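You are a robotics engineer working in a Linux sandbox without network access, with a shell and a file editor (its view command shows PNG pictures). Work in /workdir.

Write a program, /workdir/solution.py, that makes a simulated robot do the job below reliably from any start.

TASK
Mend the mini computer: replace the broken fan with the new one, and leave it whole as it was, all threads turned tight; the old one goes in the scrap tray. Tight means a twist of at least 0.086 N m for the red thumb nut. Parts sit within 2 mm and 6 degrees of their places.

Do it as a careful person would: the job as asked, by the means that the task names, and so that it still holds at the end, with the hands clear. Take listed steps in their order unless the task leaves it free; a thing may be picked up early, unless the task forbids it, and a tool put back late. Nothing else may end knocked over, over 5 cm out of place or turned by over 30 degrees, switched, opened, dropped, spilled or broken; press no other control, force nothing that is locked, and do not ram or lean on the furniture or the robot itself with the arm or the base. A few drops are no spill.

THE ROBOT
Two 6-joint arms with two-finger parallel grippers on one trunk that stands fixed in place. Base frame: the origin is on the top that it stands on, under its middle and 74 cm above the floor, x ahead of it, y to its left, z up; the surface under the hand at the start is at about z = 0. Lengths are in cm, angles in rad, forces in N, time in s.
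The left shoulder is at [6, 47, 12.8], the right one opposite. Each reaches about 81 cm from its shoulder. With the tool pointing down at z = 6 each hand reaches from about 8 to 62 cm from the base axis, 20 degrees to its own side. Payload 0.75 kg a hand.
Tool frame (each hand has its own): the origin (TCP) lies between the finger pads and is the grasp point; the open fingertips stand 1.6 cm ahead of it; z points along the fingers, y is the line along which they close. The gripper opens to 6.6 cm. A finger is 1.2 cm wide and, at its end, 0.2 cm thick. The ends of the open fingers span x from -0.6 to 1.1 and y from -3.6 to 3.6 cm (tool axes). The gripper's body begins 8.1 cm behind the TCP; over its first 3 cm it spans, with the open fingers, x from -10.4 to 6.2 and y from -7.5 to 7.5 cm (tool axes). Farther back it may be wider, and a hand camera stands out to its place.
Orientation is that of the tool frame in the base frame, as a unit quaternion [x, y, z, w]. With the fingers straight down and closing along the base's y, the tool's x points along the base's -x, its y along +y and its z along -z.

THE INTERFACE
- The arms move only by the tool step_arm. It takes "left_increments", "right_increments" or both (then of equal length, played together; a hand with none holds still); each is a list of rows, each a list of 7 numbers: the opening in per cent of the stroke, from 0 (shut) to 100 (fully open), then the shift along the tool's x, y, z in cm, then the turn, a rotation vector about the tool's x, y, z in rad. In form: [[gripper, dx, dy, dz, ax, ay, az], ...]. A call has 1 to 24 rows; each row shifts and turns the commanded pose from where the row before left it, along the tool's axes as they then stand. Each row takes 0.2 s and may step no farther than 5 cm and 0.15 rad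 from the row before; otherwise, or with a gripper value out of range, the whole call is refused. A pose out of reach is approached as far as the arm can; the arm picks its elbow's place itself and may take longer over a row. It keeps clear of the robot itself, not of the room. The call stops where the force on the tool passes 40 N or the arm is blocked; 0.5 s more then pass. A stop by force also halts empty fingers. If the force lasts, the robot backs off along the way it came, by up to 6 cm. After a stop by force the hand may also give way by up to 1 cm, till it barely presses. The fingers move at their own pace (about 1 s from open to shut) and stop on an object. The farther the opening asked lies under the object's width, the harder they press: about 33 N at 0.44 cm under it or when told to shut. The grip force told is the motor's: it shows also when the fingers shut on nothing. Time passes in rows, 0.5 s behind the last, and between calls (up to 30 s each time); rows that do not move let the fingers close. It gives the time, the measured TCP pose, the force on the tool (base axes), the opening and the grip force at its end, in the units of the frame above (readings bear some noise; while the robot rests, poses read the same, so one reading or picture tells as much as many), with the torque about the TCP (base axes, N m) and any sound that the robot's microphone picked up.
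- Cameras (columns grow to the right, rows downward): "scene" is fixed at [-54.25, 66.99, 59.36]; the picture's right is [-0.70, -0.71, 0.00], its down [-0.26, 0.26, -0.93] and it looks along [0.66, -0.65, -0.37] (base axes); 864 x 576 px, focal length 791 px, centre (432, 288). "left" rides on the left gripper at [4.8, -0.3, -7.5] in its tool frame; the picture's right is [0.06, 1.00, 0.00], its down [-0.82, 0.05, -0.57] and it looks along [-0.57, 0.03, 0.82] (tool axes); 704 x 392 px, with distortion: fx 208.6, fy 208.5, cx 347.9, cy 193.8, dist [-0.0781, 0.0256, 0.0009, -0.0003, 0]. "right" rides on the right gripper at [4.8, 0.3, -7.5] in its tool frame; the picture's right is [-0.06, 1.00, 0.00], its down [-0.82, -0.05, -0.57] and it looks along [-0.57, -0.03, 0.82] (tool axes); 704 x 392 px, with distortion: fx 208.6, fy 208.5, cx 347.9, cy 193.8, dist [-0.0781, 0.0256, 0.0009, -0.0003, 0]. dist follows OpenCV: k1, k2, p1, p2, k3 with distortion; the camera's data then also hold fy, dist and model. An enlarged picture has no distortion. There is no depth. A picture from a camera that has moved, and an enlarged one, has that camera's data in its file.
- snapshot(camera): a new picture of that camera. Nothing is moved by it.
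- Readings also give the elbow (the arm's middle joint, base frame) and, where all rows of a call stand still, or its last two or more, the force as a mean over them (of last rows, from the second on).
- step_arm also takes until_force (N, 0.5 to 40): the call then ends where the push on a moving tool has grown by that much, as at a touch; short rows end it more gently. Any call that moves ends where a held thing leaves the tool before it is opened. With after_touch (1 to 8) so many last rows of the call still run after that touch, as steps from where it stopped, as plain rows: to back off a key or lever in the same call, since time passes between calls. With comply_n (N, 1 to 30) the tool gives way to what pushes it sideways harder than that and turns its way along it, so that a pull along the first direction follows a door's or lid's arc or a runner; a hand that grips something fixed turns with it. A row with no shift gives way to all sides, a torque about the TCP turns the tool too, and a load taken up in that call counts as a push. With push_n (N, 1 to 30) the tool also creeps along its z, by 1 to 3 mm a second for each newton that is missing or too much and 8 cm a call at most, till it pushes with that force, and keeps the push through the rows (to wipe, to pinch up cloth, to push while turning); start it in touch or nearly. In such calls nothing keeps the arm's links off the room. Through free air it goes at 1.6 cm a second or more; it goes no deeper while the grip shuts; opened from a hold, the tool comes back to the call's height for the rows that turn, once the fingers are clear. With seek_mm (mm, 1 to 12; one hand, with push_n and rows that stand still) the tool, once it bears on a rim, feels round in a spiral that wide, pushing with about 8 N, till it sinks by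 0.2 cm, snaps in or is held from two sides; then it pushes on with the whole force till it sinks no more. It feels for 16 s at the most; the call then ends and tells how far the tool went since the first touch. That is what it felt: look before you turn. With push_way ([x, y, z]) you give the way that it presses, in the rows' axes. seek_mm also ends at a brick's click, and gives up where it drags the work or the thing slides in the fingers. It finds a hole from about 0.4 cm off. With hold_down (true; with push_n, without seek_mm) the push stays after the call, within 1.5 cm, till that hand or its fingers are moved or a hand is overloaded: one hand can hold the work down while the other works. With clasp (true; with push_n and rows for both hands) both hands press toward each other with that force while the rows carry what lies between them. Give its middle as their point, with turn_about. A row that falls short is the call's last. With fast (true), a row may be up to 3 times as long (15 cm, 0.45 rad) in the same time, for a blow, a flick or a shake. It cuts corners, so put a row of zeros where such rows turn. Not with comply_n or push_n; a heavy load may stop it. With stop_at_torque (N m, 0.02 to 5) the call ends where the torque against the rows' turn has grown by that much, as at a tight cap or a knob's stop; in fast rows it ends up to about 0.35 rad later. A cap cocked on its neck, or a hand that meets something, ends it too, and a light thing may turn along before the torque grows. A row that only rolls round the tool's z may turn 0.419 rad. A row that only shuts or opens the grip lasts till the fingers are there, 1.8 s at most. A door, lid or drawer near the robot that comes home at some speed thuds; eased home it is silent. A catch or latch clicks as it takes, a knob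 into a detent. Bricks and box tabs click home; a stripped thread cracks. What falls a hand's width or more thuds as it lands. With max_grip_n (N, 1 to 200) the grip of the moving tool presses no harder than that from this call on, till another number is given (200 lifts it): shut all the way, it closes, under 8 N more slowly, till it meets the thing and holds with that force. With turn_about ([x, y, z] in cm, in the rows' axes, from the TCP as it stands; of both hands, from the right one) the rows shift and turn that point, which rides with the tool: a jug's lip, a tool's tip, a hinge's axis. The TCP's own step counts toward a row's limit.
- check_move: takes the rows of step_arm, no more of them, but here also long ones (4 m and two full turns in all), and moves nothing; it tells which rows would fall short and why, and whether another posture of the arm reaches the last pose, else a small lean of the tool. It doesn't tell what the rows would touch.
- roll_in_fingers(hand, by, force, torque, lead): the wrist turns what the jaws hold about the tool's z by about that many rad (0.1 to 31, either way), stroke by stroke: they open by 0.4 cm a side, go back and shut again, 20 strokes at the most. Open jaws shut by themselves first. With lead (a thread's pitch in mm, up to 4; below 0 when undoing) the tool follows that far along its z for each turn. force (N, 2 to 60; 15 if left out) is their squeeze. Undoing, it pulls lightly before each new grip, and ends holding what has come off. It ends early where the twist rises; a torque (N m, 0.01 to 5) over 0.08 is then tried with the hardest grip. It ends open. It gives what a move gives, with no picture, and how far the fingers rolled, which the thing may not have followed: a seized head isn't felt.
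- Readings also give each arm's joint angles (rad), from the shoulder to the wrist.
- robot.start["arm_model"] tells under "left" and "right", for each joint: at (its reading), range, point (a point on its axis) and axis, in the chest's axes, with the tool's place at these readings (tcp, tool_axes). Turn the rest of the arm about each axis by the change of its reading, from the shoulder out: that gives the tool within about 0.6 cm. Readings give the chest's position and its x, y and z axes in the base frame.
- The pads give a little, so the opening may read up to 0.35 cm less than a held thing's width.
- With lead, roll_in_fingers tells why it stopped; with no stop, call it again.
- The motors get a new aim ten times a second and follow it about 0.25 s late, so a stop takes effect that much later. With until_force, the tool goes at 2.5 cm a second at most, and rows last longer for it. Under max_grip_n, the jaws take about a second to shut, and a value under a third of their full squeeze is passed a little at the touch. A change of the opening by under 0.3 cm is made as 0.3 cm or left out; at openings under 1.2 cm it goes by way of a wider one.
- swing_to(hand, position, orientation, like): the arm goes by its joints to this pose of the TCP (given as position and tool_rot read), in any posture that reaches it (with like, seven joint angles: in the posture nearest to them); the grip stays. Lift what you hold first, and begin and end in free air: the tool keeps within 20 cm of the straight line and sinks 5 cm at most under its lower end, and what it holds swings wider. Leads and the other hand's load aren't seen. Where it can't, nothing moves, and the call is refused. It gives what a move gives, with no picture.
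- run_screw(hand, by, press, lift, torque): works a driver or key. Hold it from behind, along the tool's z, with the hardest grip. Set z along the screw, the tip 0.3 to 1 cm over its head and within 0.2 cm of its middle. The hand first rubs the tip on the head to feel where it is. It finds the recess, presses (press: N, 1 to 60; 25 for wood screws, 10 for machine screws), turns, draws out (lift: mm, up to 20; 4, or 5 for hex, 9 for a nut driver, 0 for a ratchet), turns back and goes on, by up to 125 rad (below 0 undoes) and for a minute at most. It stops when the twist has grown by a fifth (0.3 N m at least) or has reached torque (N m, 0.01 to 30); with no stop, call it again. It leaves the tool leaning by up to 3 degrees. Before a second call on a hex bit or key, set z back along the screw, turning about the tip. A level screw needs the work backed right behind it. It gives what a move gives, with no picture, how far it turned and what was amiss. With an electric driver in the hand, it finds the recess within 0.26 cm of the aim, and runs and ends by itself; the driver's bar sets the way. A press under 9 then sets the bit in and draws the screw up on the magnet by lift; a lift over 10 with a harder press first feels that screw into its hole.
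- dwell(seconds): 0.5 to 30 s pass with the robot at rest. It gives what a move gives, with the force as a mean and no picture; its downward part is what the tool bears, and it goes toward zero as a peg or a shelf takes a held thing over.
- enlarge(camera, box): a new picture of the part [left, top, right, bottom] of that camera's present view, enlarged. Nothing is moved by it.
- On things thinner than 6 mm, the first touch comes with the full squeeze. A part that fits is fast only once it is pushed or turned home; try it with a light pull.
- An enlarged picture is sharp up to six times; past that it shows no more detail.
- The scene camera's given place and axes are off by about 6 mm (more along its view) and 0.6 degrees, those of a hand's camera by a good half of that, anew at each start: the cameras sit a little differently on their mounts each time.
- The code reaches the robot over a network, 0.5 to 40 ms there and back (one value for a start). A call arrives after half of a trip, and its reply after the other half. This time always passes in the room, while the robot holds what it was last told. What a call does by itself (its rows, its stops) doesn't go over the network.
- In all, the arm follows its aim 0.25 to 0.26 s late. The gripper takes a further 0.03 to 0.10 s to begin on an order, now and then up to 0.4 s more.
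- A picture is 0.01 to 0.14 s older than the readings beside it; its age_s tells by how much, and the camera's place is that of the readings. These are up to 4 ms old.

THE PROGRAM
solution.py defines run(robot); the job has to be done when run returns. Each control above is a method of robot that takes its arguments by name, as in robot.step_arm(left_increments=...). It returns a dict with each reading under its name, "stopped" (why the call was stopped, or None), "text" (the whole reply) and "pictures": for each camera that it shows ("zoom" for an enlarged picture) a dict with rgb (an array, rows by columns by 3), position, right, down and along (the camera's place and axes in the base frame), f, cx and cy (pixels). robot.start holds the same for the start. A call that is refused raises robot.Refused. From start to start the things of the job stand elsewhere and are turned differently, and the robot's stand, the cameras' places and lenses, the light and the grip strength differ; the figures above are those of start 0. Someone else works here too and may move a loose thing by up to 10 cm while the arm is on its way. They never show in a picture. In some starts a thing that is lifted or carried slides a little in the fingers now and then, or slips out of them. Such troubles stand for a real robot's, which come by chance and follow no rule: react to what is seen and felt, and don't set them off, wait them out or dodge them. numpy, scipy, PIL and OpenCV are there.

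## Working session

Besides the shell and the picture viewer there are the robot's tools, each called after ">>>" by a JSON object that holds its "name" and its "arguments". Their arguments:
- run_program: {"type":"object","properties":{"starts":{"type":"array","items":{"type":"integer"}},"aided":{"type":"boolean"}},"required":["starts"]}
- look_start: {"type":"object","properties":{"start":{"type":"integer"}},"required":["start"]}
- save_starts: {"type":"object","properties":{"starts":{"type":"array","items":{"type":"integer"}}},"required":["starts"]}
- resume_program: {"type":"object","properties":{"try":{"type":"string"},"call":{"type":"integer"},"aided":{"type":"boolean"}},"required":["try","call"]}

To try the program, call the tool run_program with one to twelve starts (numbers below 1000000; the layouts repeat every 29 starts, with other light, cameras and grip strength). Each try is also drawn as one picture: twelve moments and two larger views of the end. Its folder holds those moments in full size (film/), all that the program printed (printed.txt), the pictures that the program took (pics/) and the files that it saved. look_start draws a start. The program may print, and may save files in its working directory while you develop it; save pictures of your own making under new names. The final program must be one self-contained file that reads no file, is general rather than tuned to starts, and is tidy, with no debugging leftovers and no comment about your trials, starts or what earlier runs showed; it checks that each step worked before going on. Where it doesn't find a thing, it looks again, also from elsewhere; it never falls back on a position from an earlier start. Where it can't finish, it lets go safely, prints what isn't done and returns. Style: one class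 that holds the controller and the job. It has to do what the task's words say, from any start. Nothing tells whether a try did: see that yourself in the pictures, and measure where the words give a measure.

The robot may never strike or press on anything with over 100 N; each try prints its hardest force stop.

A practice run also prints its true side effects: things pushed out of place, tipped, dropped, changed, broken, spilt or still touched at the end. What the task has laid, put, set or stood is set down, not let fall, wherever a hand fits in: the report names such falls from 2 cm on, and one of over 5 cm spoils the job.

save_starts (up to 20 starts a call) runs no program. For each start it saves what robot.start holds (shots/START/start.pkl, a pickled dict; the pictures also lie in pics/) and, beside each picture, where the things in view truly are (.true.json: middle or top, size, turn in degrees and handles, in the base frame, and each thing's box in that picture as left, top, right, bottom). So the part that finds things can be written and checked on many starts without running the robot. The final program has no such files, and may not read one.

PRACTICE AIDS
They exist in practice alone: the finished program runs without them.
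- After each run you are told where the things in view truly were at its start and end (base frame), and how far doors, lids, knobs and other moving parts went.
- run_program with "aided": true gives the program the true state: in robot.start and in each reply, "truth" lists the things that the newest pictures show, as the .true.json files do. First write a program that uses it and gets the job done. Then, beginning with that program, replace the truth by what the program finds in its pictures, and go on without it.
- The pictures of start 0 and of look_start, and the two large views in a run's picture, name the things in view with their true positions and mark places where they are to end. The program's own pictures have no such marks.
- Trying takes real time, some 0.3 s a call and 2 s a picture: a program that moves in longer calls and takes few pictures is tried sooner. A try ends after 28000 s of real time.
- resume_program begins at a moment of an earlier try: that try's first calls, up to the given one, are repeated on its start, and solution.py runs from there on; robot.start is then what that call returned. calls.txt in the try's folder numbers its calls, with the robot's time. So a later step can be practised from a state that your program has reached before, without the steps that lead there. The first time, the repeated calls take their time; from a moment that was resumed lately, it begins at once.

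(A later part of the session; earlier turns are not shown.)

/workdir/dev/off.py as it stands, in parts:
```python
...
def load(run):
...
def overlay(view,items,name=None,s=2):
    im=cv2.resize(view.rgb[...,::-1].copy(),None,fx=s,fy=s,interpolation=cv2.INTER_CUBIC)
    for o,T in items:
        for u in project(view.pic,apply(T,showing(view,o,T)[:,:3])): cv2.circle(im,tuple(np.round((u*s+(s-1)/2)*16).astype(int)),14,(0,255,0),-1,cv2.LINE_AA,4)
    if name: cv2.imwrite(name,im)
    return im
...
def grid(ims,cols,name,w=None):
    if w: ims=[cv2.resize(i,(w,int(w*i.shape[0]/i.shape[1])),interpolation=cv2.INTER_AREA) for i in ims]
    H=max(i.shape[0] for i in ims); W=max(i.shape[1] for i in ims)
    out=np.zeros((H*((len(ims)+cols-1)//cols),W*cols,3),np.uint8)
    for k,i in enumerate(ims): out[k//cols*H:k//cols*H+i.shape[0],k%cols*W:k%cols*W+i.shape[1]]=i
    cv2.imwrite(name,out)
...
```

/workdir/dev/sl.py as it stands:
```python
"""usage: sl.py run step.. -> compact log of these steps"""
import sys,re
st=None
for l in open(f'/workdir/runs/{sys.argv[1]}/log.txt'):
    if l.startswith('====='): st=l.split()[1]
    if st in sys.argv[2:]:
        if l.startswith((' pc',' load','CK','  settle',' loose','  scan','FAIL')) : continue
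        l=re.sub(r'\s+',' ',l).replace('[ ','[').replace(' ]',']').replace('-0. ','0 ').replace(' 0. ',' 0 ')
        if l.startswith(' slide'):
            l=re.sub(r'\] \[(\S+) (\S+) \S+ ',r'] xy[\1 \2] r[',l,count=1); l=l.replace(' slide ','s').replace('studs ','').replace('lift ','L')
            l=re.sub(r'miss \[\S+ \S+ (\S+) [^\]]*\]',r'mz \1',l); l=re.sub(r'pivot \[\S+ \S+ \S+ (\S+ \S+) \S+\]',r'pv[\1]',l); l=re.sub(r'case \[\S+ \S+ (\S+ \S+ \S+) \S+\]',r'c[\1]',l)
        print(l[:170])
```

```bash
cd /workdir; for s in 8 28; do awk '/^===== 5/,/^===== 6/' runs/032_start$s/log.txt | grep "slide\|press\|plan\|Trouble" | sed 's/  */ /g; s/-0\. /0 /g; s/ 0\. / 0 /g; s/\[ /[/g' | cut -c1-190 | head -42; done
```

```text
 plan [2.4 -4.8 4. ] -0.2 1.0 26.7 3.14 1.78
 press [-0.19 0.31 0.29] [-0.2, -0.3, 8.3] 8.41
 press [-0.2 0.31 0.29] [0.2, 2.1, 13.1] 13.28
 press [-0.3 0.19 0.28] [-0.4, 3.3, 19.4] 19.32
 press [-0.11 0.09 0.26] [-0.1, 1.4, 25.8] 26.03
 press [-0.16 0.05 0.25] [-0.5, 0.9, 32.0] 32.64
 slide 3.2 lift -3.9 studs [5.19 5.23] [0.1 -0.1 52.1 0.1 -0.5 0 ] miss [-0.1 0.1 4.1 -0.5 -0.1 -0.1] pivot [0 0 0 0 0 0.] case [-0.1 -0.1 0 -0.1 0 0.1]
 slide 6.4 lift -3.9 studs [5.19 5.25] [0.1 -0.1 52.2 0.3 -0.5 0 ] miss [0 0.1 4.1 -0.2 -0.1 0.1] pivot [0 0. 0 0 -0.1 0 ] case [-0.1 0 0 0 0. -0.1]
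 slide 9.5 lift -5.6 studs [5.2 5.26] [0.1 0 52.3 0.4 -0.5 0 ] miss [0.1 0.2 4. -0.1 0 0 ] pivot [0 0. 0 0 0 -0.] case [-0.1 -0.1 0 0. 0 0 ]
 slide 12.6 lift -13.1 studs [5.2 5.28] [0.1 0 52.4 0.6 -0.7 0 ] miss [0 0.1 4. 0 0.1 0 ] pivot [0 0 0 0 0 0.] case [-0.1 -0.2 0.1 0 0. 0 ]
 slide 15.2 lift -13.9 studs [5.23 5.33] [-0.2 -0.2 52.8 0.7 -0.6 -0.1] miss [-0.2 0.5 3.4 0 -0.2 0 ] pivot [0 0.1 0 0.1 0 0 ] case [-0.2 -0.4 0.2 -0.1 0.2 0 ]
 slide 16.9 lift -14.3 studs [5.42 5.49] [-0.1 -0.3 54.5 0.5 -0.4 0 ] miss [-0.2 0.2 2.2 0 0 0.1] pivot [0 0. 0 0 -0.1 0 ] case [-0.1 -0.2 0.2 0 0 -0.1]
 slide 19.7 lift -14.1 studs [5.51 5.59] [-0.1 0 55.5 0.4 -0.7 0 ] miss [0 0.1 3.5 -0.3 -0.1 0 ] pivot [0 0. 0 0 -0.1 0 ] case [0.2 -0.1 0 0.1 0 -0.1]
 slide 22.6 lift -15.3 studs [5.56 5.69] [0 0.2 56.2 0.9 -1. 0.1] miss [-0.3 -0.2 3.7 -0.4 -0.2 0 ] pivot [0 0. 0 0.1 -0.1 0 ] case [-0.1 -0.2 -0.2 0 0.1 -0.1]
 slide 25.0 lift -15.1 studs [5.63 5.77] [-0.1 0.2 57. 0.9 -1.1 0 ] miss [-0.2 -0.2 3.1 -0.1 0 -0.1] pivot [0 0 0 0 -0.1 0 ] case [-0.1 -0.1 0 -0.1 0.2 0 ]
 slide 27.4 lift -17.2 studs [5.72 5.85] [0.2 0.5 57.9 0.9 -1. 0 ] miss [-0.2 -0.2 3.2 -0.1 0 0. ] pivot [0 0. 0 0 0 -0.] case [-0.1 0 0.1 0.1 0 0 ]
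 slide 30.0 lift -15.1 studs [5.8 5.94] [0.2 0.6 58.7 1. -1.1 0.2] miss [0 -0.3 3.3 -0.1 0 -0.1] pivot [0 0 0 0 0 0.] case [-0.1 -0.2 0.1 0.1 0 -0.1]
 slide 32.6 lift -13.5 studs [5.86 6.02] [0.2 0.5 59.4 1.1 -1.2 0 ] miss [0.2 -0.4 3.4 0 0 -0.1] pivot [0 0 0 0.1 -0.1 0 ] case [0.1 -0.1 0.1 0.1 0 -0.1]
 slide 34.5 lift -17.9 studs [6. 6.16] [0.2 0.4 60.8 1.2 -1.1 0 ] miss [-0.1 -0.2 2.5 0.1 -0.1 0 ] pivot [0 0 0 0 -0.1 0 ] case [-0.1 -0.1 0.1 0 0. 0 ]
 slide 35.6 lift -17.3 studs [6.27 6.42] [0.3 0.6 63.5 1.1 -1.1 0.1] miss [-0.3 -0.2 1.3 -0.1 -0.1 0 ] pivot [0 0. 0 0.1 -0.1 0 ] case [-0.4 -0.2 0.2 0 0. -0.1]
 slide 36.9 lift -19.2 studs [6.51 6.67] [0.3 0.6 65.9 1.1 -1.1 0.1] miss [0.3 -0.3 1.7 0.1 0.1 -0.2] pivot [0 0 0 0.1 -0.1 0 ] case [-0.1 -0.2 0.1 0.1 0 -0.1]
 slide 39.0 lift -17.8 studs [6.65 6.82] [0.3 0.5 67.4 1.2 -1.2 -0.2] miss [0.4 -0.5 2.7 0 0 0.1] pivot [0 0. 0 0.1 -0.1 0 ] case [0.1 -0.1 -0.1 0.1 0 0 ]
Trouble: the broken fan does not come off
 plan [2.4 -4.8 4. ] -0.2 1.0 26.7 3.14 1.78
 press [-0.08 0.28 0.3 ] [-0.5, -0.7, 8.1] 8.31
 press [-0.24 0.29 0.28] [0.4, 1.5, 12.8] 12.84
 press [-0.19 0.23 0.28] [0.5, 2.2, 19.3] 18.39
 press [-0.28 0.2 0.27] [0.2, 3.4, 25.5] 24.28
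 press [-0.18 0.08 0.27] [0.1, 2.9, 28.8] 29.54
 press [-0.16 0.06 0.25] [1.2, 2.0, 32.7] 33.0
 slide 3.0 lift -2.8 studs [6.68 6.84] [0 0.4 67.6 1.3 -1. 0.1] miss [-0.1 -0.1 3.9 0.1 -0.3 -0.1] pivot [0 0 0. 0 0. -0.] case [-0.2 0 0 0 0.2 0 ]
 slide 6.1 lift -6.1 studs [6.7 6.85] [0 0 67.7 1. -1.1 0.2] miss [-0.1 0.5 3.9 -0.2 0 -0.1] pivot [0 0 0 0 0 0.] case [-0.1 -0.4 -0.1 -0.1 0.1 0 ]
 slide 9.1 lift -6.7 studs [6.71 6.86] [0 -0.2 67.9 1.1 -1.1 0 ] miss [-0.1 0.3 3.8 -0.1 -0.1 -0.1] pivot [0 0 0. 0 0 0.] case [0 -0.3 0 -0.1 0.2 0.1]
 slide 11.9 lift -10.6 studs [6.76 6.91] [0 -0.3 68.3 1. -1.2 -0.1] miss [-0.3 0.4 3.6 -0.2 0.1 0 ] pivot [0 0. 0 0.1 0 0 ] case [-0.1 -0.4 -0.1 -0.2 0.1 0 ]
 slide 13.8 lift -11.9 studs [6.89 7.03] [0 -0.2 69.6 0.9 -1.1 0.1] miss [-0.3 0.5 2.5 -0.1 0 0 ] pivot [0 0 0 0 0 -0.] case [-0.2 -0.3 0.1 -0.1 0.1 0.1]
 slide 15.2 lift -13.2 studs [7.15 7.3 ] [0 0 72.2 1. -1.1 0 ] miss [0 -0.1 1.8 -0.2 -0.1 -0.1] pivot [0 0. 0 0.1 -0.1 0 ] case [0 -0.2 -0.2 -0.1 0.1 0.1]
 slide 15.9 lift -14.6 studs [7.45 7.59] [0.2 0.1 75.2 0.9 -1. -0.1] miss [-0.2 0.1 0.9 -0.2 -0.1 0.2] pivot [0 0. 0 0.1 0 0 ] case [-0.3 -0.3 -0.1 -0.1 0.1 -0.1]
 slide 17.8 lift -12.5 studs [7.61 7.73] [0.2 0.1 76.7 0.8 -1. 0 ] miss [0.3 -0.1 2.4 -0.2 -0.1 -0.1] pivot [0 0 0 0. 0 0.] case [0 -0.2 0.1 -0.1 0.1 0 ]
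 slide 19.6 lift -16.6 studs [7.79 7.93] [0 0.1 78.6 0.9 -1.1 0 ] miss [0 0.3 2.3 -0.3 -0.1 -0.1] pivot [0 0. 0 0.1 -0.1 0 ] case [0.1 -0.5 0 -0.2 0.2 0.1]
 slide 21.9 lift -14.1 studs [7.9 8.04] [0 0.4 79.7 0.9 -1.2 0.2] miss [-0.4 -0.3 3. -0.1 0 -0.1] pivot [0 0 0 0 -0.1 0 ] case [-0.1 -0.1 0 0 0.1 0 ]
 slide 24.4 lift -14.5 studs [7.99 8.14] [0.1 0.4 80.7 1. -1.2 0 ] miss [-0.3 -0.3 3.2 -0.3 0.1 0 ] pivot [0 0 0 0.1 -0.1 0 ] case [-0.2 -0.3 -0.1 -0.1 0.1 0.1]
 slide 26.8 lift -14.4 studs [8.06 8.22] [0 0.5 81.4 1.1 -1.1 0.1] miss [0.1 -0.1 3.2 0.1 -0.1 -0.1] pivot [0 0 0 0.1 -0.2 0 ] case [0.1 -0.4 0 0 0.2 0.1]
 plan [-4.8 1.2 4. ] -0.0 1.4 28.4 1.57 0.73
 press [-0.08 -0.23 0.33] [-0.5, -0.5, 9.4] 9.98
 press [0 -0.12 0.35] [0.0, -1.4, 16.2] 16.08
 press [0.06 -0.02 0.32] [0.6, -1.5, 23.1] 21.68
 press [0.14 0.07 0.31] [-0.1, -0.2, 28.6] 28.9
 press [0.12 0.12 0.32] [1.0, -0.1, 32.4] 32.11
 slide 3.5 lift -4.1 studs [5.21 5.27] [0 -0.2 52.4 0.2 -0.6 -0.1] miss [0.2 0.2 4. 0 0.3 0 ] pivot [0 0 0 0 0 -0.] case [-0.1 0 0 0 0. 0.1]
 slide 6.9 lift -8.2 studs [5.21 5.29] [0 -0.1 52.5 0.4 -0.7 0.1] miss [0.2 0.2 3.9 0.1 0.3 0 ] pivot [0 0 0 0 0 -0.] case [-0.3 -0.1 0 -0.1 0.1 0 ]
 slide 10.3 lift -12.7 studs [5.21 5.31] [0 -0.1 52.6 0.7 -0.8 0 ] miss [0.2 0.1 3.9 0.3 -0.1 0 ] pivot [0 0 0 0 0. -0.] case [0 0. 0 0 -0.1 -0.1]
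 slide 13.8 lift -15.8 studs [5.22 5.32] [0 -0.1 52.7 0.7 -0.7 0.1] miss [0.2 0.2 4. 0.1 -0.1 -0.1] pivot [0 0 0. 0 0 -0.1] case [-0.2 0.1 -0.2 0 0 -0.1]
 slide 16.9 lift -15.8 studs [5.26 5.36] [0.1 -0.2 53.1 0.6 -0.7 0.1] miss [0.4 0.1 3.5 0.1 0 -0.2] pivot [0 0 0. 0 0 -0.] case [-0.4 0 -0.2 0 0 0.1]
 slide 20.1 lift -17.2 studs [5.3 5.4] [0.1 -0.2 53.5 0.7 -0.7 0.2] miss [0.5 -0.3 3.7 0.1 0 -0.1] pivot [0 0 0 0 -0.1 -0.1] case [-0.1 -0.1 -0.3 0 0 0 ]
 slide 22.5 lift -18.6 studs [5.41 5.49] [0.1 -0.1 54.5 0.5 -0.6 0.2] miss [0.5 -0.1 2.8 0 0.3 -0.2] pivot [0 0 0 0.1 0 0 ] case [0.1 -0.6 -0.2 -0.1 0 0 ]
 slide 25.4 lift -18.4 studs [5.51 5.62] [-0.1 0 55.7 0.8 -0.9 0.2] miss [-0.4 0.3 3.2 0 0.1 -0.2] pivot [0 0 0. 0.1 0 0 ] case [0 0 -0.3 0 0 0 ]
 slide 27.4 lift -19.9 studs [5.65 5.8 ] [-0.1 0.1 57.3 1.1 -1.1 0.1] miss [0.4 0.4 2.4 0.2 0 -0.1] pivot [0 0 0 0.1 -0.1 0 ] case [-0.1 -0.2 -0.3 0 -0.1 0 ]
 slide 29.3 lift -19.3 studs [5.84 6. ] [-0.1 0.3 59.2 1.2 -1.1 0.2] miss [0 0.3 2.1 0 0 -0.2] pivot [0 0 0. 0.1 -0.1 0 ] case [-0.1 -0.3 -0.3 0 -0.1 0.1]
 slide 31.2 lift -21.0 studs [6.04 6.2 ] [-0.1 0.4 61.2 1.1 -1.2 0 ] miss [-0.1 0.2 2.2 0 0.1 0.1] pivot [0 0 0 0.1 -0.1 -0.1] case [-0.1 -0.5 -0.5 -0.1 0 0 ]
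 slide 33.8 lift -21.6 studs [6.14 6.3 ] [-0.3 0.5 62.2 1.1 -1.1 0 ] miss [-0.4 0.5 3. -0.1 0.1 0 ] pivot [0 0 0 0.2 -0.1 0 ] case [-0.2 -0.4 -0.5 0 0 0 ]
 slide 36.3 lift -21.4 studs [6.25 6.4 ] [-0.3 0.6 63.2 1.1 -1.1 0 ] miss [-0.3 0.3 2.9 0 -0.1 0 ] pivot [0 0 0 0.2 -0.1 -0.1] case [0.1 -0.4 -0.4 0 -0.1 0 ]
 slide 38.7 lift -22.0 studs [6.36 6.52] [-0.5 0.6 64.4 1.2 -1.1 0.1] miss [-0.4 0.7 2.7 -0.2 0.1 -0.1] pivot [0 0. 0 0.2 -0.1 0 ] case [-0.2 -0.4 -0.3 0 0.1 0 ]
Trouble: the broken fan does not come off
 plan [-4.8 1.2 4. ] -0.0 1.41 28.4 1.57 0.73
 press [0.12 -0.24 0.3 ] [0.5, -0.6, 9.2] 9.8
 press [0.01 -0.12 0.3 ] [1.1, -4.0, 17.6] 16.58
 press [-0.08 -0.03 0.28] [0.0, -2.9, 21.9] 21.95
 press [0.03 0.05 0.28] [1.1, -1.3, 28.1] 28.96
 press [-0.08 0.08 0.29] [-0.8, -1.1, 31.9] 32.23
 slide 3.4 lift -5.4 studs [6.39 6.54] [0.1 0.1 64.6 1. -1.1 -0.3] miss [0.2 0.3 3.9 0 0.1 0.3] pivot [0 0 0 0 0 -0.] case [-0.1 -0.1 0 0. 0 0 ]
 slide 6.8 lift -6.7 studs [6.39 6.55] [0 0.1 64.7 0.9 -1.4 -0.1] miss [0 0.2 3.9 0.2 0.3 0 ] pivot [0 0 0 0 0 -0.] case [0 -0.3 0 0 0 0.1]
 slide 10.2 lift -12.6 studs [6.39 6.55] [-0.1 0.2 64.7 1. -1.3 0.1] miss [0 0.3 3.9 0.1 0.2 0 ] pivot [0 0 0 0 0. -0.] case [-0.1 -0.3 0 0 0.1 0 ]
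 slide 13.5 lift -11.1 studs [6.39 6.56] [-0.1 0.2 64.7 1. -1.3 0.1] miss [0 0.4 3.9 0.2 0.1 -0.1] pivot [0 0 0 0. 0 0.] case [-0.1 -0.3 0.1 0 0.1 0 ]
 slide 16.9 lift -14.3 studs [6.4 6.56] [-0.1 0.2 64.8 1.1 -1.2 0.2] miss [-0.1 0.3 4. 0.1 0.1 -0.2] pivot [0 0 0 0 0 -0.] case [-0.1 -0.2 0.1 0 0. 0 ]
 slide 20.3 lift -16.6 studs [6.42 6.57] [0.1 0.2 64.9 1.1 -1.1 0.1] miss [0.1 0.2 3.9 0 0.1 -0.2] pivot [0 0 0 0. -0.1 0 ] case [0 -0.5 0 0 -0.1 0 ]
 slide 23.6 lift -17.3 studs [6.47 6.63] [0.1 0.1 65.5 1.2 -1.1 0.1] miss [0.4 0.1 3.8 -0.2 -0.1 0 ] pivot [0 0 0 0.1 -0.1 0 ] case [-0.3 -0.7 -0.3 -0.1 0 0 ]
 slide 25.9 lift -20.2 studs [6.58 6.74] [0.1 0.1 66.6 1.2 -1.1 0 ] miss [-0.2 -0.1 2.7 0 -0.1 0 ] pivot [0 0 0 0.1 -0.1 0 ] case [-0.1 -0.3 -0.1 0 0 0 ]
 slide 27.6 lift -18.8 studs [6.78 6.93] [0.1 0.2 68.5 1.2 -1. 0 ] miss [0.4 0.2 2. 0 -0.1 0 ] pivot [0 0. 0 0.1 -0.1 0 ] case [-0.2 -0.7 -0.1 0 0 0 ]
 slide 29.2 lift -18.7 studs [7. 7.16] [0 0.3 70.8 1.2 -1.2 0.1] miss [-0.2 0.2 1.8 -0.1 -0.1 -0.1] pivot [0 0 0 0.1 -0.1 0 ] case [-0.4 -0.5 -0.2 0 0.1 0 ]
 slide 31.6 lift -20.9 studs [7.12 7.29] [-0.1 0.4 72.1 1.2 -1.2 -0.1] miss [-0.2 0 2.8 0 0.1 0 ] pivot [0 0. 0 0.1 -0.1 0 ] case [0 -0.6 -0.3 0 0.1 0 ]
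 slide 33.5 lift -20.2 studs [7.31 7.47] [-0.3 0.4 73.9 1.2 -1.1 0.1] miss [-0.3 0.7 2.2 0.1 0.1 0 ] pivot [0.1 0 0 0.2 -0.1 0 ] case [-0.1 -0.7 -0.4 -0.1 0.1 0 ]
 slide 34.3 lift -18.7 studs [7.6 7.76] [-0.3 0.4 76.8 1.1 -1.1 0.1] miss [-0.3 0.4 0.9 0 0 -0.1] pivot [0 0. 0 0.2 -0.1 0 ] case [-0.1 -0.6 -0.2 -0.1 0.1 0 ]
 slide 36.4 lift -20.1 studs [7.78 7.94] [-0.3 0.5 78.6 1.1 -1.1 0.1] miss [-0.1 0.5 2.5 0 0 -0.1] pivot [0 0. 0 0.2 -0.1 0 ] case [-0.1 -0.7 -0.5 0 0.1 0 ]
 slide 38.2 lift -20.7 studs [7.95 8.11] [-0.5 0.5 80.3 1.2 -1.1 0.1] miss [-0.6 0.7 2.1 0 0 0. ] pivot [0 0. 0 0.2 -0.1 0 ] case [-0.2 -0.5 -0.3 0 0.1 0 ]
```

```bash
cd /workdir; for s in 0 5 6 8 12 14 21 23 28; do echo -n "$s: "; awk '/^===== 5/,/^===== 6/' runs/032_start$s/log.txt | grep "slide" | head -16 | awk '{printf "%.0f/%.0f ",$2,-$4}'; echo; done; sed -n '/===== 5/,/===== 6/p' runs/032_start28/log.txt | grep CK; grep -n "" runs/032_start28/calls.txt | sed -n 300,304p | cut -c1-1500
```

```text
0: 4/4 7/5 10/8 14/9 17/11 20/12 22/14 24/16 24/17 24/16 24/16 25/16 24/14 23/15 7/2 
5: 3/4 5/8 7/9 6/9 9/10 10/9 9/10 8/10 9/11 12/10 15/10 14/10 4/2 
6: 2/-0 5/2 7/3 10/1 9/8 7/9 4/9 5/1 8/3 10/10 12/7 13/6 13/7 6/3 
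8: 3/4 6/4 10/6 13/13 15/14 17/14 20/14 23/15 25/15 27/17 30/15 33/14 34/18 36/17 37/19 39/18 
12: 5/5 10/7 15/14 20/14 24/15 26/17 26/17 26/16 26/17 25/16 26/17 25/16 7/2 
14: 5/2 10/10 14/9 19/13 23/17 27/18 28/20 29/21 29/21 29/22 29/20 29/21 28/21 5/2 
21: 5/2 9/5 14/10 18/14 22/17 27/21 31/22 34/23 36/24 40/22 4/7 9/6 13/14 18/14 22/18 26/22 
23: 6/4 13/7 19/15 25/21 30/21 35/22 37/26 37/27 37/26 36/26 0/-424 4/7 0/-464 
28: 4/4 7/8 10/13 14/16 17/16 20/17 22/19 25/18 27/20 29/19 31/21 34/22 36/21 39/22 3/5 7/7 
CK 5 call 268 t 600.1 real 669
CK f1 call 324 t 712.5 real 790
CK f2 call 389 t 839.6 real 930
300:300 681.2 s enlarge
301:301 683.8 s step_arm
302:302 683.8 s enlarge
303:303 686.4 s step_arm
304:304 686.4 s enlarge
```

```bash
cd /workdir; python3 dev/sl.py 032_start23 4 5 | cut -c1-150
```

```text
===== 4 take off the filter 
 plan [-4.2 3. 4.] 0.2 0.99 21.6 3.14 1.38 
 plate 64 0.95 [0 0 0.4 0.5 0.3 -0.1] 
 plate 66 0.89 [-0.1 0 0.2 0.3 0.4 -0.2] 
 shut 4.92 32.5 [19.2 0.2 17.5] 
s5.3 L-4.9 [6.74 6.8] xy[0.2 -0.4] r[-0.1 -1. -0.5] mz 3.8 pv[-0.3 -0.4] c[0 0 0.1] 
s11.0 L-4.9 [6.75 6.81] xy[0.2 -0.2] r[0.1 -0.7 -0.5] mz 4. pv[0 -0.2] c[0 0.1 0.1] 
 press [0.28 0.1 0.3] [0.1, -1.6, 9.3] 8.49 
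 press [0.38 0.13 0.26] [1.6, 2.0, 13.2] 12.72 
 press [0.36 0.07 0.25] [0.6, 2.5, 16.7] 16.76 
 press [0.33 0 0.26] [0.3, 3.8, 22.2] 22.12 
 press [0.19 -0.06 0.24] [0.5, 4.5, 27.8] 27.81 
 press [0.16 -0.07 0.24] [1.5, 3.8, 34.2] 33.52 
s5.8 L-0.9 [6.76 6.83] xy[-0.1 0] r[0.3 -0.8 -0.] mz 4.1 pv[0 0.] c[0. 0 0.] 
s11.7 L-8.4 [6.75 6.84] xy[-0.2 0.1] r[0.5 -0.7 0.1] mz 4.2 pv[0.2 0] c[-0.1 0 0.1] 
s16.3 L-8.9 [6.82 6.87] xy[-0.2 0] r[0.4 -0.2 0.1] mz 3.2 pv[0 0.5] c[0 0 0.1] 
s17.1 L-10.6 [7.16 7.1] xy[-0.4 0.1] r[0.7 1.5 0.1] mz 0.5 pv[-0.1 2.8] c[0 -0.1 0] 
s19.4 L-21.7 [7.4 7.47] xy[-0.1 -0.4] r[1.3 0.3 -0.2] mz 1.7 pv[0.1 3.9] c[-0.1 -0.1 0.1] 
s23.9 L-27.9 [7.46 7.63] xy[0.3 -0.5] r[1.2 -1.1 0.] mz 3.2 pv[0 3.5] c[-0.1 -0.1 0] 
s28.6 L-26.8 [7.49 7.69] xy[0.4 -0.5] r[1.5 -1.4 0.] mz 3.4 pv[0.6 3.5] c[-0.2 -0.1 0.1] 
s32.2 L-30.1 [7.61 7.79] xy[0.3 -0.7] r[1.1 -1.4 0.] mz 2.5 pv[0.8 3.5] c[-0.1 -0.2 0] 
s36.4 L-35.8 [7.72 7.87] xy[0.4 -0.9] r[0.9 -1.2 0.1] mz 3. pv[1. 3.6] c[-0.1 -0.3 0.1] 
s40.9 L-36.0 [7.85 7.98] xy[0.7 -1.] r[0.5 -1.3 -0.] mz 3.2 pv[1.1 3.5] c[-0.3 -0.4 0.1] 
Trouble: the dust filter does not come off 
 plan [-4.8 3. 4.] 0.2 1.02 21.6 3.14 1.4 
 plate 96 0.96 [0.4 -0.8 12.2 0.3 -1.1 0.1] 
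 plate 98 0.92 [0.3 -0.8 12.1 0.3 -0.9 0.1] 
 shut 4.92 33.1 [19.5 -0.3 17.8] 
s5.9 L-4.5 [7.86 8.] xy[0.3 -0.7] r[0.4 -1.5 -0.1] mz 4.2 pv[0 -0.2] c[-0.1 0 0.1] 
s11.8 L-8.0 [7.87 8.] xy[0.1 -0.5] r[0.5 -1.3 -0.] mz 4.2 pv[0 -0.1] c[-0.1 0 0.2] 
 press [0.71 -0.26 0.31] [-1.7, -20.7, 8.4] 9.28 
 press [0.97 -0.25 0.29] [-1.4, -23.9, 14.0] 13.44 
 press [1.2 -0.27 0.27] [-0.7, -26.0, 19.2] 18.74 
CUT stopped in row 3 (right hand): the force on the tool passed its limit at 49 N (the readings are from after the stop) (hand on the other arm); the 
Trouble: the right arm stopped: stopped in row 3 (right hand): the force on the tool passed its limit at 49 N (the readings are from after the stop) (
 plan [-4.8 3. 4.] 0.2 1.02 21.6 3.14 1.41 
 plate 106 0.93 [0.2 -0.5 12.7 0.8 -1.6 1.6] 
 plate 108 0.93 [0.2 -0.5 12.6 0.8 -1.6 1.6] 
 shut 4.92 33.2 [20. -0.2 17.6] 
s5.8 L-4.0 [7.87 8.01] xy[0.6 -1.] r[0.6 -1.5 0.2] mz 4.1 pv[-0.2 -0.1] c[0 -0.1 0] 
s11.0 L-5.7 [7.93 8.01] xy[0.9 -0.9] r[0.5 -0.6 -0.6] mz 3.7 pv[-0.2 0.6] c[0 -0.2 0] 
 press [0.64 -0.14 0.29] [-1.6, -18.1, 7.7] 8.23 
 press [1.09 -0.13 0.3] [-0.1, -17.9, 12.8] 12.0 
 press [1.25 -0.22 0.31] [1.6, -21.6, 17.5] 16.89 
 press [1.09 -0.23 0.28] [0.9, -27.1, 22.7] 22.55 
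s5.6 L-7.1 [7.95 8.15] xy[-1.2 -1.1] r[1.3 -1.7 0.9] mz 3.9 pv[0.1 -0.1] c[0 -0.1 0.1] 
s10.9 L-12.3 [7.97 8.17] xy[-1.1 -1.1] r[1.1 -1.6 1.1] mz 3.7 pv[0.2 -0.1] c[-0.1 -0.2 0.1] 
s15.6 L-14.3 [8.02 8.19] xy[-1.4 -1.1] r[1.3 -1.3 1.2] mz 3.3 pv[0.8 -0.1] c[-0.2 -0.3 0.1] 
s19.0 L-20.0 [8.15 8.3] xy[-1.6 -1.3] r[1.2 -1. 1.4] mz 2.4 pv[1.4 -0.1] c[-0.2 -0.5 0.1] 
s23.2 L-23.3 [8.24 8.4] xy[-1.5 -1.8] r[1.2 -1.2 0.9] mz 2.9 pv[1.9 -0.2] c[-0.2 -0.7 0.2] 
s27.1 L-24.2 [8.41 8.55] xy[-1.5 -2.1] r[0.7 -1.3 0.5] mz 2.7 pv[2. -0.1] c[-0.6 -0.8 0.2] 
s30.6 L-23.7 [8.56 8.7] xy[-1.3 -2.3] r[0.7 -1.3 0.5] mz 2.4 pv[2.3 -0.2] c[-0.4 -0.9 0.2] 
s21.8 L-11.3 [9.57 9.68] xy[-2.9 -2.6] r[1.2 -0.4 -0.7] mz -5.9 pv[2.6 -0.1] c[-0.6 -0.9 0.1] 
 down [-3.6 1.3 0.4 0.5 1.1 -0.2] 12.13 
===== 5 take off the broken fan 
 plan [-4.8 1.2 4.] 0.2 0.41 28.4 1.57 0.14 
 plate 135 0.97 [0 -0.3 0.4 -0.1 0.1 -0.] 
 plate 137 0.98 [0 -0.2 0.1 -0.1 0 -0.1] 
 shut 4.88 32.8 [-11.9 0.2 19.9] 
 press [0.33 0.08 0.35] [0.2, -1.5, 7.7] 7.82 
 press [0.43 0.1 0.35] [1.3, -0.1, 12.9] 12.76 
 press [0.63 -0.02 0.33] [3.4, 3.8, 16.5] 16.53 
 press [0.75 -0.1 0.33] [4.5, 3.3, 21.8] 21.74 
 press [0.75 -0.06 0.33] [3.4, 3.0, 27.4] 26.48 
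 press [0.69 -0.08 0.34] [4.7, 4.1, 31.5] 32.37 
s6.4 L-3.5 [5.23 5.23] xy[0.6 -0.5] r[-0.1 0 -1.] mz 4.3 pv[0 0.1] c[0 0 0.1] 
s12.6 L-7.2 [5.23 5.26] xy[0.7 -0.3] r[0 -0.3 -1.1] mz 4.1 pv[-0.1 0.1] c[0 0 0] 
s18.9 L-14.6 [5.24 5.26] xy[0.8 -0.2] r[0.1 -0.2 -1.1] mz 4.2 pv[-0.1 0.1] c[0 0 0] 
s24.7 L-21.4 [5.24 5.3] xy[0.8 -0.2] r[0.2 -0.6 -1.] mz 3.9 pv[-0.1 0] c[0.1 -0.1 -0.1] 
s30.4 L-21.1 [5.27 5.32] xy[1. 0.1] r[0.3 -0.5 -0.8] mz 3.8 pv[-0.1 0] c[0.2 0 -0.1] 
s35.1 L-22.1 [5.36 5.45] xy[1.2 0.5] r[0.6 -0.8 -0.5] mz 3.1 pv[-0.1 0] c[0.1 0 -0.1] 
s37.0 L-25.9 [5.6 5.73] xy[0.9 0.5] r[0.7 -1. 0.1] mz 1.3 pv[-0.4 0] c[0.2 -0.1 0] 
s36.9 L-26.9 [6.03 6.04] xy[1.5 0.7] r[-0.8 -0.9 -0.] mz -0.1 pv[-2.6 -0.1] c[0.1 -0.2 -0.3] 
s36.7 L-26.0 [6.44 6.61] xy[0.6 0.3] r[0.5 -2. -1.1] mz -0.1 pv[-3.3 -0.2] c[0 -0.1 0.1] 
s36.4 L-26.3 [6.9 7.] xy[1.2 0.8] r[0.4 -1. -0.8] mz -0.2 pv[-4.6 -0.2] c[-0.2 -0.1 -0.3] 
Trouble: the broken fan has cocked 
 plan [-1.8 4.8 4.] 0.4 1.92 28.0 3.14 1.51 
 plate 161 0.99 [0.7 0.3 17.7 0.5 -1.3 -1.3] 
 plate 163 0.95 [0.7 0.2 17.5 0.5 -1.3 -1.3] 
 shut 4.92 32.5 [-11.9 0.2 19.7] 
 press [0.29 0.14 0.36] [-0.2, -2.4, 8.9] 8.79 
 press [0.45 0.22 0.36] [1.4, 3.1, 12.6] 12.19 
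 press [0.31 0.14 0.32] [0.4, 2.9, 18.3] 17.14 
 press [0.38 0.11 0.33] [1.3, 1.2, 22.6] 22.77 
 press [0.25 0.09 0.32] [2.3, 5.2, 28.5] 27.75 
 press [0.3 0.07 0.32] [1.2, 4.7, 32.1] 32.36 
s3.9 L-7.0 [6.88 7.12] xy[0.5 0.1] r[-0.4 -3.7 -0.7] mz 3.3 pv[0.4 -4.8] c[-0.1 0 -0.1] 
Trouble: the broken fan has cocked 
stopped 
```

View /workdir/runs/032_start23/film.png

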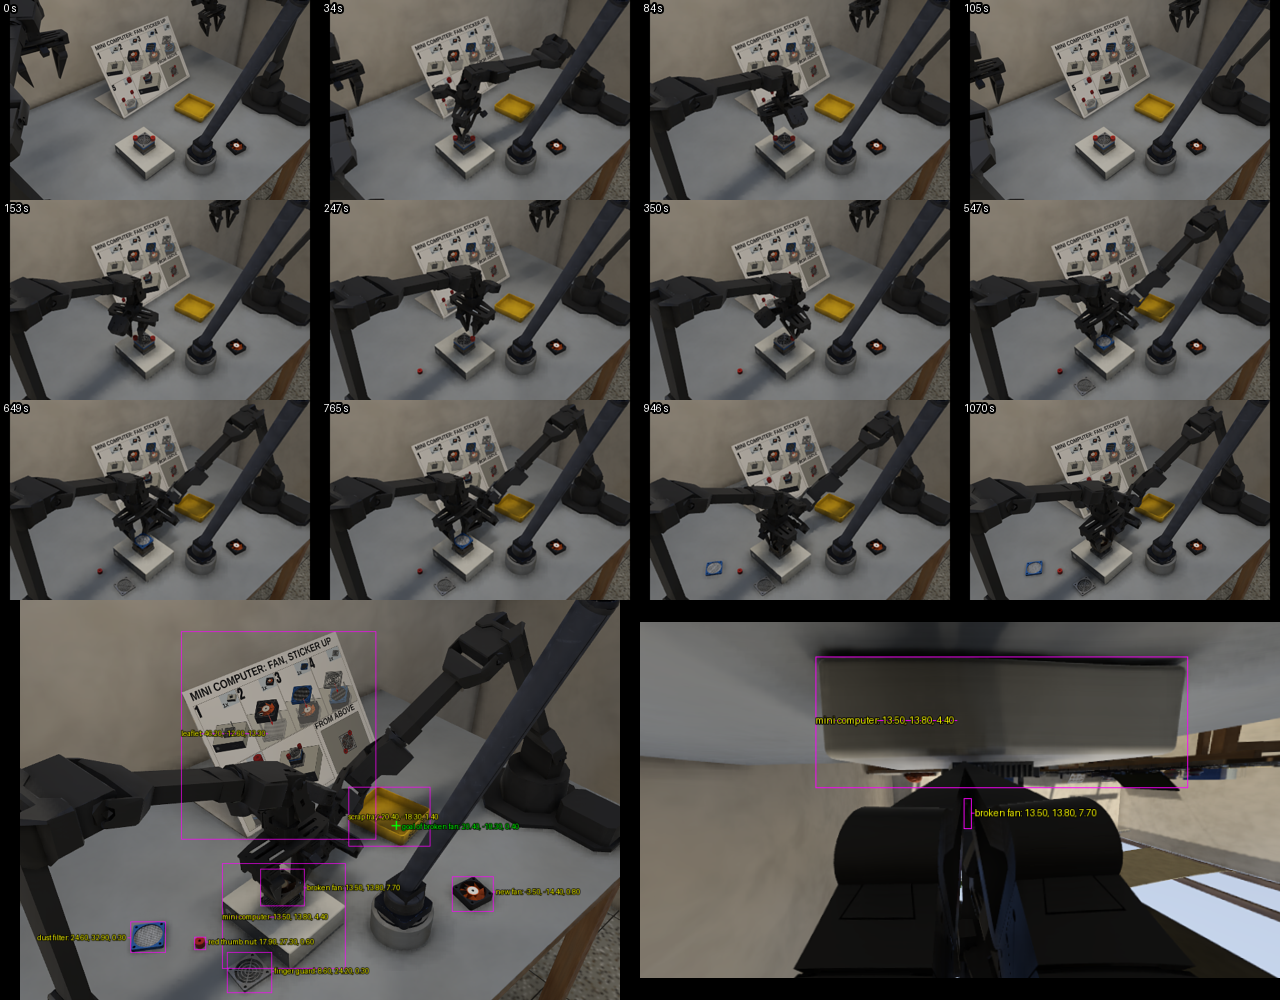

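```bash
cd /workdir; f(){ sed -n "/===== $2 /,/===== $(($2+1)) /p" runs/032_start$1/log.txt | sed 's/  */ /g; s/-0\. /0 /g; s/ 0\. / 0 /g; s/\[ /[/g' | cut -c1-${3:-175}; }; echo "## 12/4"; f 12 4 | grep -B7 -A2 Trouble | head -12; echo "## 12/7"; f 12 7 | grep -v slide | head -64 | cut -c1-110
```

```text
## 12/4
 slide 8.5 lift -4.7 studs [7.44 7.57] [-0.7 0.6 75. 1.2 -0.8 -0.2] miss [-0.4 0.7 0.1 -0.1 -0.1 0.3] pivot [0 0 0 0 0 -0.] case [0.3 -0.6 -0.1 0.1 0.8 -0.2]
 pc 80 0.98 [20.124 10.686 7.801] [-136.464 0.829]
 load 81 0.95 [0 0 0. 0 -0.1 -0.1]
 slide 7.9 lift -5.6 studs [7.87 8.06] [-1.3 0.6 79.7 1.3 -1.5 -0.2] miss [-0.3 0.9 -0.4 -0.1 -0.1 0.1] pivot [0 0 0.1 0 -0.1 -0.1] case [0.3 -1. -0.2 0 1.1 -0.1]
 pc 82 0.99 [20.057 10.663 7.817] [-136.453 1.41 ]
 load 83 0.95 [0 0 0 0 -0.1 0 ]
 slide 8.5 lift -5.9 studs [8.18 8.39] [-2.1 1. 82.9 1.1 -1.8 0.2] miss [-0.6 1.5 0.5 0 0 -0.2] pivot [0 -0.1 0.1 -0.1 -0.2 -0.1] case [0.1 -1.2 0 0 1.7 -0.1]
Trouble: the dust filter does not come off
FAIL at call 263 lift_off:1163 < take_off:1299 < attempt:1371
CK f1 call 263 t 637.1 real 711
## 12/7
===== 7 fit the new fan
CK 7 call 430 t 1037.6 real 1097
 loose 144 0.93 [-3. -5.8 -0.2 -0.3 0 -0.6]
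 loose 145 0.0 
Trouble: the new fan is not where it was
FAIL at call 436 see_loose:949 < pick_up:992 < fetch:1027 < fit_plate:1324 < attempt:1371
CK f2 call 436 t 1045.2 real 1103
 scan right 147 new fan [28.692 -21.516 0 ] 0.85
 loose 148 0.94 [-0.8 0.1 0 -0.5 0 -0.2]
 loose 149 0.94 [0 -0.2 0 -0.3 0.1 0.1]
 settle 1 [-0.7 0.2 2.1 0.1 0 0.2]
 loose 150 0.86 [0.1 -0.2 0 0.2 -0.1 0 ]
 settle 1 [-0.2 0.7 0.8 -0.1 -0.2 0 ]
 shut 4.88 32.9 [4. -0.8 19.2]
 load 151 0.84 [0 1.4 -0.1 0.5 0.2 0 ]
 load 152 0.84 [0 0 0 0.1 0.1 0 ]
 settle 1 [-0.3 -1.2 -1.2 0 0.2 0 ]
 down [1.5 1.9 0.3 0.4 -0.2 0 ] 4.67
 loose 153 0.98 [-9.2 0.6 1.8 0.4 0 1.1]
 loose 154 0.92 [0.1 -2.3 0.1 -0.1 -0.2 0.2]
 settle 2 [0.8 -0.4 1.3 0.1 0.3 0.1]
 loose 155 0.88 [0 0.2 -0.1 0 0 0.1]
 settle 4 [-0.6 0.7 0.3 0.1 -0.1 0 ]
 shut 4.88 32.5 [-11.7 -0.7 19.7]
 load 156 0.86 [0 0.2 0.1 0 -0.1 -0.4]
 pc 157 1.0 [20.073 10.647 7.811] [-136.515 1.269]
 settle 2 [-0.5 1.1 -1.9 0 -0.2 -0.3]
 pc 158 0.97 [20.052 10.649 7.787] [-136.47 1.252]
 load 159 0.92 [0 -0.1 0 -0.2 0.1 0.1]
 settle 10 [-0.4 -0.2 1. 0 -0.1 -0.3]
 pc 160 0.96 [20.054 10.664 7.808] [-136.505 1.239]
 load 161 0.96 [0 0.1 -0.1 0.1 0 0.1]
 dipped [[-0.2, 0.1, -0.1], [-0.3, 0.2, -0.2]] 4.9
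 settle 2 [-0.1 1.2 -1.4 -0.1 0 -0.2]
 pc 162 0.97 [20.086 10.651 7.816] [-136.541 1.254]
 load 163 0.93 [0 -0.1 0.1 -0.1 -0.1 0 ]
 settle 6 [-0.3 -0.1 -0.3 0.1 0 -0.3]
 pc 164 0.96 [20.06 10.638 7.797] [-136.449 1.245]
 load 165 0.94 [0 0.1 -0.1 0.1 0 0 ]
 dipped [[-0.0, 1.4, -0.2], [-0.1, 1.5, -0.1]] 7.4
 settle 1 [-0.1 -0.4 0.2 0 0 -0.2]
 pc 166 0.97 [20.072 10.677 7.779] [-136.504 1.25 ]
 load 167 0.92 [0 -0.1 0 -0.2 0 0 ]
 settle 17 [-0.1 0.5 0.1 0 -0.4 0.1]
 pc 168 0.97 [20.077 10.665 7.831] [-136.474 1.245]
 load 169 0.95 [0 0.1 0 0.1 0 0.1]
 dipped [[-1.7, 0.6, -1.7], [-1.8, 0.7, -1.8]] 1.6
 settle 1 [0 -0.7 -1.6 0.1 -0.2 0 ]
 pc 170 0.97 [20.066 10.662 7.784] [-136.399 1.243]
 load 171 0.92 [0 -0.1 0.1 -0.3 0 0 ]
 settle 6 [-0.3 0.2 0.2 0 -0.2 0 ]
 pc 172 0.97 [20.061 10.67 7.779] [-136.338 1.222]
 load 173 0.94 [0 0.2 -0.1 0.3 0 0 ]
 dipped [[0.5, 1.4, -0.2], [0.5, 1.3, 0.0]] 3.0
 settle 2 [0.8 0.3 1.7 -0.3 0.4 -0.4]
 pc 174 0.97 [20.071 10.649 7.791] [-136.358 1.216]
 load 175 0.92 [0 0 0 -0.1 -0.1 0.1]
 settle 1 [0.1 0.2 -0.4 -0.1 -0.1 -0.1]
 pc 176 0.97 [20.024 10.668 7.803] [-136.436 1.203]
 load 177 0.93 [0 0.1 0 0.1 0.1 -0.1]
 dipped [[0.0, 1.9, -0.2], [-0.1, 2.0, -0.2]] 6.8
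Trouble: the new fan does not go onto the studs
FAIL at call 558 put_on:1194 < fit_plate:1325 < attempt:1371
CK f3 call 558 t 1450.0 real 1445
```

```bash
cd /workdir; f(){ sed -n "/===== $2 /,/===== $(($2+1)) /p" runs/032_start$1/log.txt | sed 's/  */ /g; s/-0\. /0 /g; s/ 0\. / 0 /g; s/\[ /[/g' | cut -c1-${3:-110}; }; echo "## 21/6"; f 21 6 | head -24;  echo "## 21/10"; f 21 10 | head -60 | grep -v "^ pc"; echo "## 5/6"; f 5 6 | head -16
```

```text
## 21/6
===== 6 scrap the broken fan
CK 6 call 463 t 1099.2 real 1197
 load 175 0.93 [0 0.5 -1.2 3. -0.1 0.1]
 settle 2 [0.9 0.8 -0.4 -0.2 0.2 -0.2]
 down [0.8 3.2 7.2 0.9 -0.4 0.2] 1.34
Trouble: the broken fan did not get down to its spot
FAIL at call 471 set_down:1014 < fetch:1029 < scrap:1310 < attempt:1371
CK f3 call 471 t 1123.5 real 1218
 load 176 0.91 [0 0.1 0 0.2 0 0 ]
 settle 2 [-0.5 -1.5 -0.7 0.1 0.1 -0.1]
 down [3.8 0.2 1.7 -0.4 -1. 0.3] 1.29
 loose 177 0.93 [1.9 1.2 1. -0.1 0.2 2.1]
 loose 178 0.97 [-0.4 -0.2 0.4 0 0.1 0 ]
 settle 4 [-0.1 0 2.1 0 0. 0 ]
 loose 179 0.94 [0 -0.4 -0.3 0 0 0 ]
 settle 8 [0.3 0.2 0.7 -0.1 0 0 ]
 shut 4.88 33.5 [3.4 -0.3 19.3]
 load 180 0.91 [0 0.6 0 0.2 0.3 0 ]
 loose 181 0.89 [3.5 8.8 1. -0.1 0 -0.6]
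 load 182 0.88 [-0.1 -0.1 0.1 -0.2 0.2 0 ]
 settle 2 [1.1 -0.9 0.2 -0.2 0.1 0.1]
 down [-3.5 -0.7 1.9 0.1 1. -0.2] 1.76
 loose 183 0.98 [-0.5 1.5 0.1 -0.3 -0.1 -0.4]
 loose 184 1.0 [-0.1 -10. -0.4 -0.1 -0.2 -0.1]
## 21/10
===== 10 screw on the first nut
CK 10 call 720 t 1747.2 real 1780
 loose 290 0.95 [-5. -2.7 0.8 0.1 -0.1 0 ]
 loose 291 0.99 [0.2 -0.4 0.2 -0.2 -0.4 0 ]
 settle 2 [1.7 0.2 0.2 0 0.2 0.1]
 loose 292 0.96 [0.1 -0.1 -0.1 -0.1 -0.2 0 ]
 settle 1 [-0.2 0.5 0.4 0 0.2 -0.1]
 shut 1.52 15.8 [0.1 -0.5 19.4]
 load 293 0.94 [0 -0.1 -0.3 -0.1 -0.2 0 ]
 settle 2 [-0.6 -0.3 -1.2 0 -0.2 0 ]
 load 296 0.9 [-0.2 0.2 0.2 0.8 0.2 0 ]
 settle 9 [0.1 0.2 0.2 0 0 0. ]
 load 298 0.93 [-1.5 -0.1 0.8 -0.5 8.7 0 ]
 dipped [[1.3, 0.3, 0.6]] 6.1
 settle 3 [-0.1 -1. -1. 0.3 0 0.2]
 load 300 0.98 [0 -0.1 -0.1 -0.6 0.4 0 ]
 settle 6 [0.2 -0.2 -0.6 -0.1 0.2 0.3]
 load 302 0.93 [-0.1 0 0.2 0 0. 0 ]
 dipped [[1.1, 0.2, 0.9]] 4.8
 settle 1 [-0.4 0.9 -1.9 -0.1 -0.2 0 ]
 load 304 0.97 [0.1 0 -0.2 0 -0.2 0 ]
 settle 14 [-0.4 -0.2 -0.7 0 -0.3 0.2]
 load 306 0.93 [-0.5 0.1 0.4 0.9 1.5 0 ]
 dipped [[1.9, 0.2, 1.0]] 1.9
 settle 1 [0.6 0.1 -1.5 0.1 0 0 ]
 load 308 0.97 [0.3 -0.1 -0.2 -0.6 -0.5 0 ]
 settle 20 [-2.3 0.3 -0.3 0 -0.1 0 ]
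 load 310 0.95 [-2. -0.1 -0.9 -0.2 9.7 0 ]
 dipped [[1.7, 0.8, 1.1]] 3.5
 settle 1 [-0.9 0.5 -2. 0.3 -0.1 0.2]
 load 312 1.0 [0.1 0 -0.2 0 0.4 0 ]
 settle 7 [-0.3 0 0.4 -0.2 -0.2 0.4]
 load 314 0.93 [-1. 0 0.5 -0.1 5.9 0 ]
 dipped [[1.4, -0.4, 0.9]] 3.4
Trouble: the thumb nut does not go onto the studs
FAIL at call 827 put_on:1194 < screw_on:1244 < attempt:1371
CK f5 call 827 t 2158.6 real 2193
stopped
CK end call 827 t 2158.6 real 2193
## 5/6
===== 6 scrap the broken fan
CK 6 call 349 t 884.8 real 936
 loose 119 0.99 [9.6 1.2 -4.6 0 0.1 1.7]
 load 120 0.93 [-0.3 0 -0.6 0.2 1.7 -0.1]
 settle 1 [-1.8 1.1 -0.5 -0.2 0.2 0 ]
 down [-3.9 -2.3 3.5 -0.8 0.9 -0.1] 5.38
 loose 121 0.97 [-2.6 -3.6 2.8 -0.1 -0.3 0 ]
 loose 122 0.89 [-1.6 0.6 2.3 -0.1 1.7 0 ]
Trouble: the broken fan is not in the tray
FAIL at call 363 scrap:1319 < attempt:1371
CK f1 call 363 t 913.0 real 962
 loose 123 1.0 [-0.2 0.5 -0.4 0 -0.2 -0.1]
 loose 124 0.98 [-0.3 0.7 0.2 -0.1 -0.3 -0.1]
 settle 2 [1.4 -0.1 0 0.1 0.2 -0.1]
 loose 125 0.96 [-0.4 0 0.1 0 0 -0.1]
 settle 2 [0.3 0.2 0.8 -0.1 -0.1 -0.1]
```

```bash
cd /workdir; awk '/^=====/{printf "\n%s: ",$2} /^ pc /{gsub(/[\[\]]/," "); printf "%s:%.1f ",$2,$NF}' runs/032_start12/log.txt | cut -c1-420; echo; sed -n "/===== 10 /,\$p" runs/032_start21/log.txt | grep "^ pc" | head -5; python3 - <<'E'
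exec(open('/workdir/dev/off.py').read())
ims=[]
for run,ks in (('032_start12',('82','157','160')),('032_start21',('294','297','298'))):
    V=load(run)
    for k in ks: ims.append(overlay(V[k],V[k].items))
grid(ims,2,'m1.png',900)
E
```

```text
0: 3:1.0 4:0.1 5:0.2 6:0.2 7:0.1 8:0.1 9:0.4 11:7.4 12:0.2 13:0.3 14:0.4 15:0.4 16:0.3 
1: 23:0.1 24:0.3 25:0.2 26:0.2 27:0.2 28:0.2 29:0.2 30:0.1 
2: 33:0.1 34:0.3 35:0.3 36:0.3 37:0.3 38:0.3 39:0.3 40:0.3 
3: 43:0.2 45:0.1 47:0.1 49:0.1 51:0.1 53:0.2 55:0.2 57:0.2 59:0.2 
4: 62:0.1 64:0.1 66:0.1 68:0.1 70:0.2 72:0.4 74:0.1 76:0.6 78:0.5 80:0.8 82:1.4 84:0.2 86:0.1 88:0.2 90:0.2 92:0.2 94:0.1 96:0.2 98:0.2 100:0.2 
5: 103:0.2 105:0.2 107:0.1 109:0.1 111:0.1 113:0.1 115:0.1 117:0.1 119:0.1 121:0.5 123:0.4 125:0.6 127:0.8 129:0.9 131:1.3 133:1.3 
6: 
7: 157:1.3 158:1.3 160:1.2 162:1.3 164:1.2 166:1.2 168:1.2 170:1.2 172:1.2 174:1.2 176:1.2 183:1.2 184:1.2 186:1.2 188:1.2 190:1.1 192:1.1 194:0.9 196:0.9 198:0.3 200:0.1 202:0.2 204:0.2 206:0.1 208:0.2 210:0.2 212:0.1 214:0.2 216:0.2 218:0.2 220:0.2 222:0.2 224:0.2 226:0.2 228:0.2 230:0.2 232:0.2 234:0.2 236:0.2 238:0.2 240:0.3 242:0.3 244:0.2 
8: 250:0.1 251:0.2 253:0.3 255:0.4 257:0.4 259:0.3 261:0.4 263:0.3 265:0.4 

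 pc 294 0.86 [21.395  8.712  7.812] [-71.069   0.203]
 pc 295 0.98 [21.405  8.715  7.813] [-70.981   0.259]
 pc 297 0.97 [21.377  8.717  7.819] [-71.017   0.204]
 pc 299 0.98 [21.412  8.716  7.816] [-71.01    0.112]
 pc 301 0.98 [21.404  8.732  7.806] [-70.982   0.232]
```

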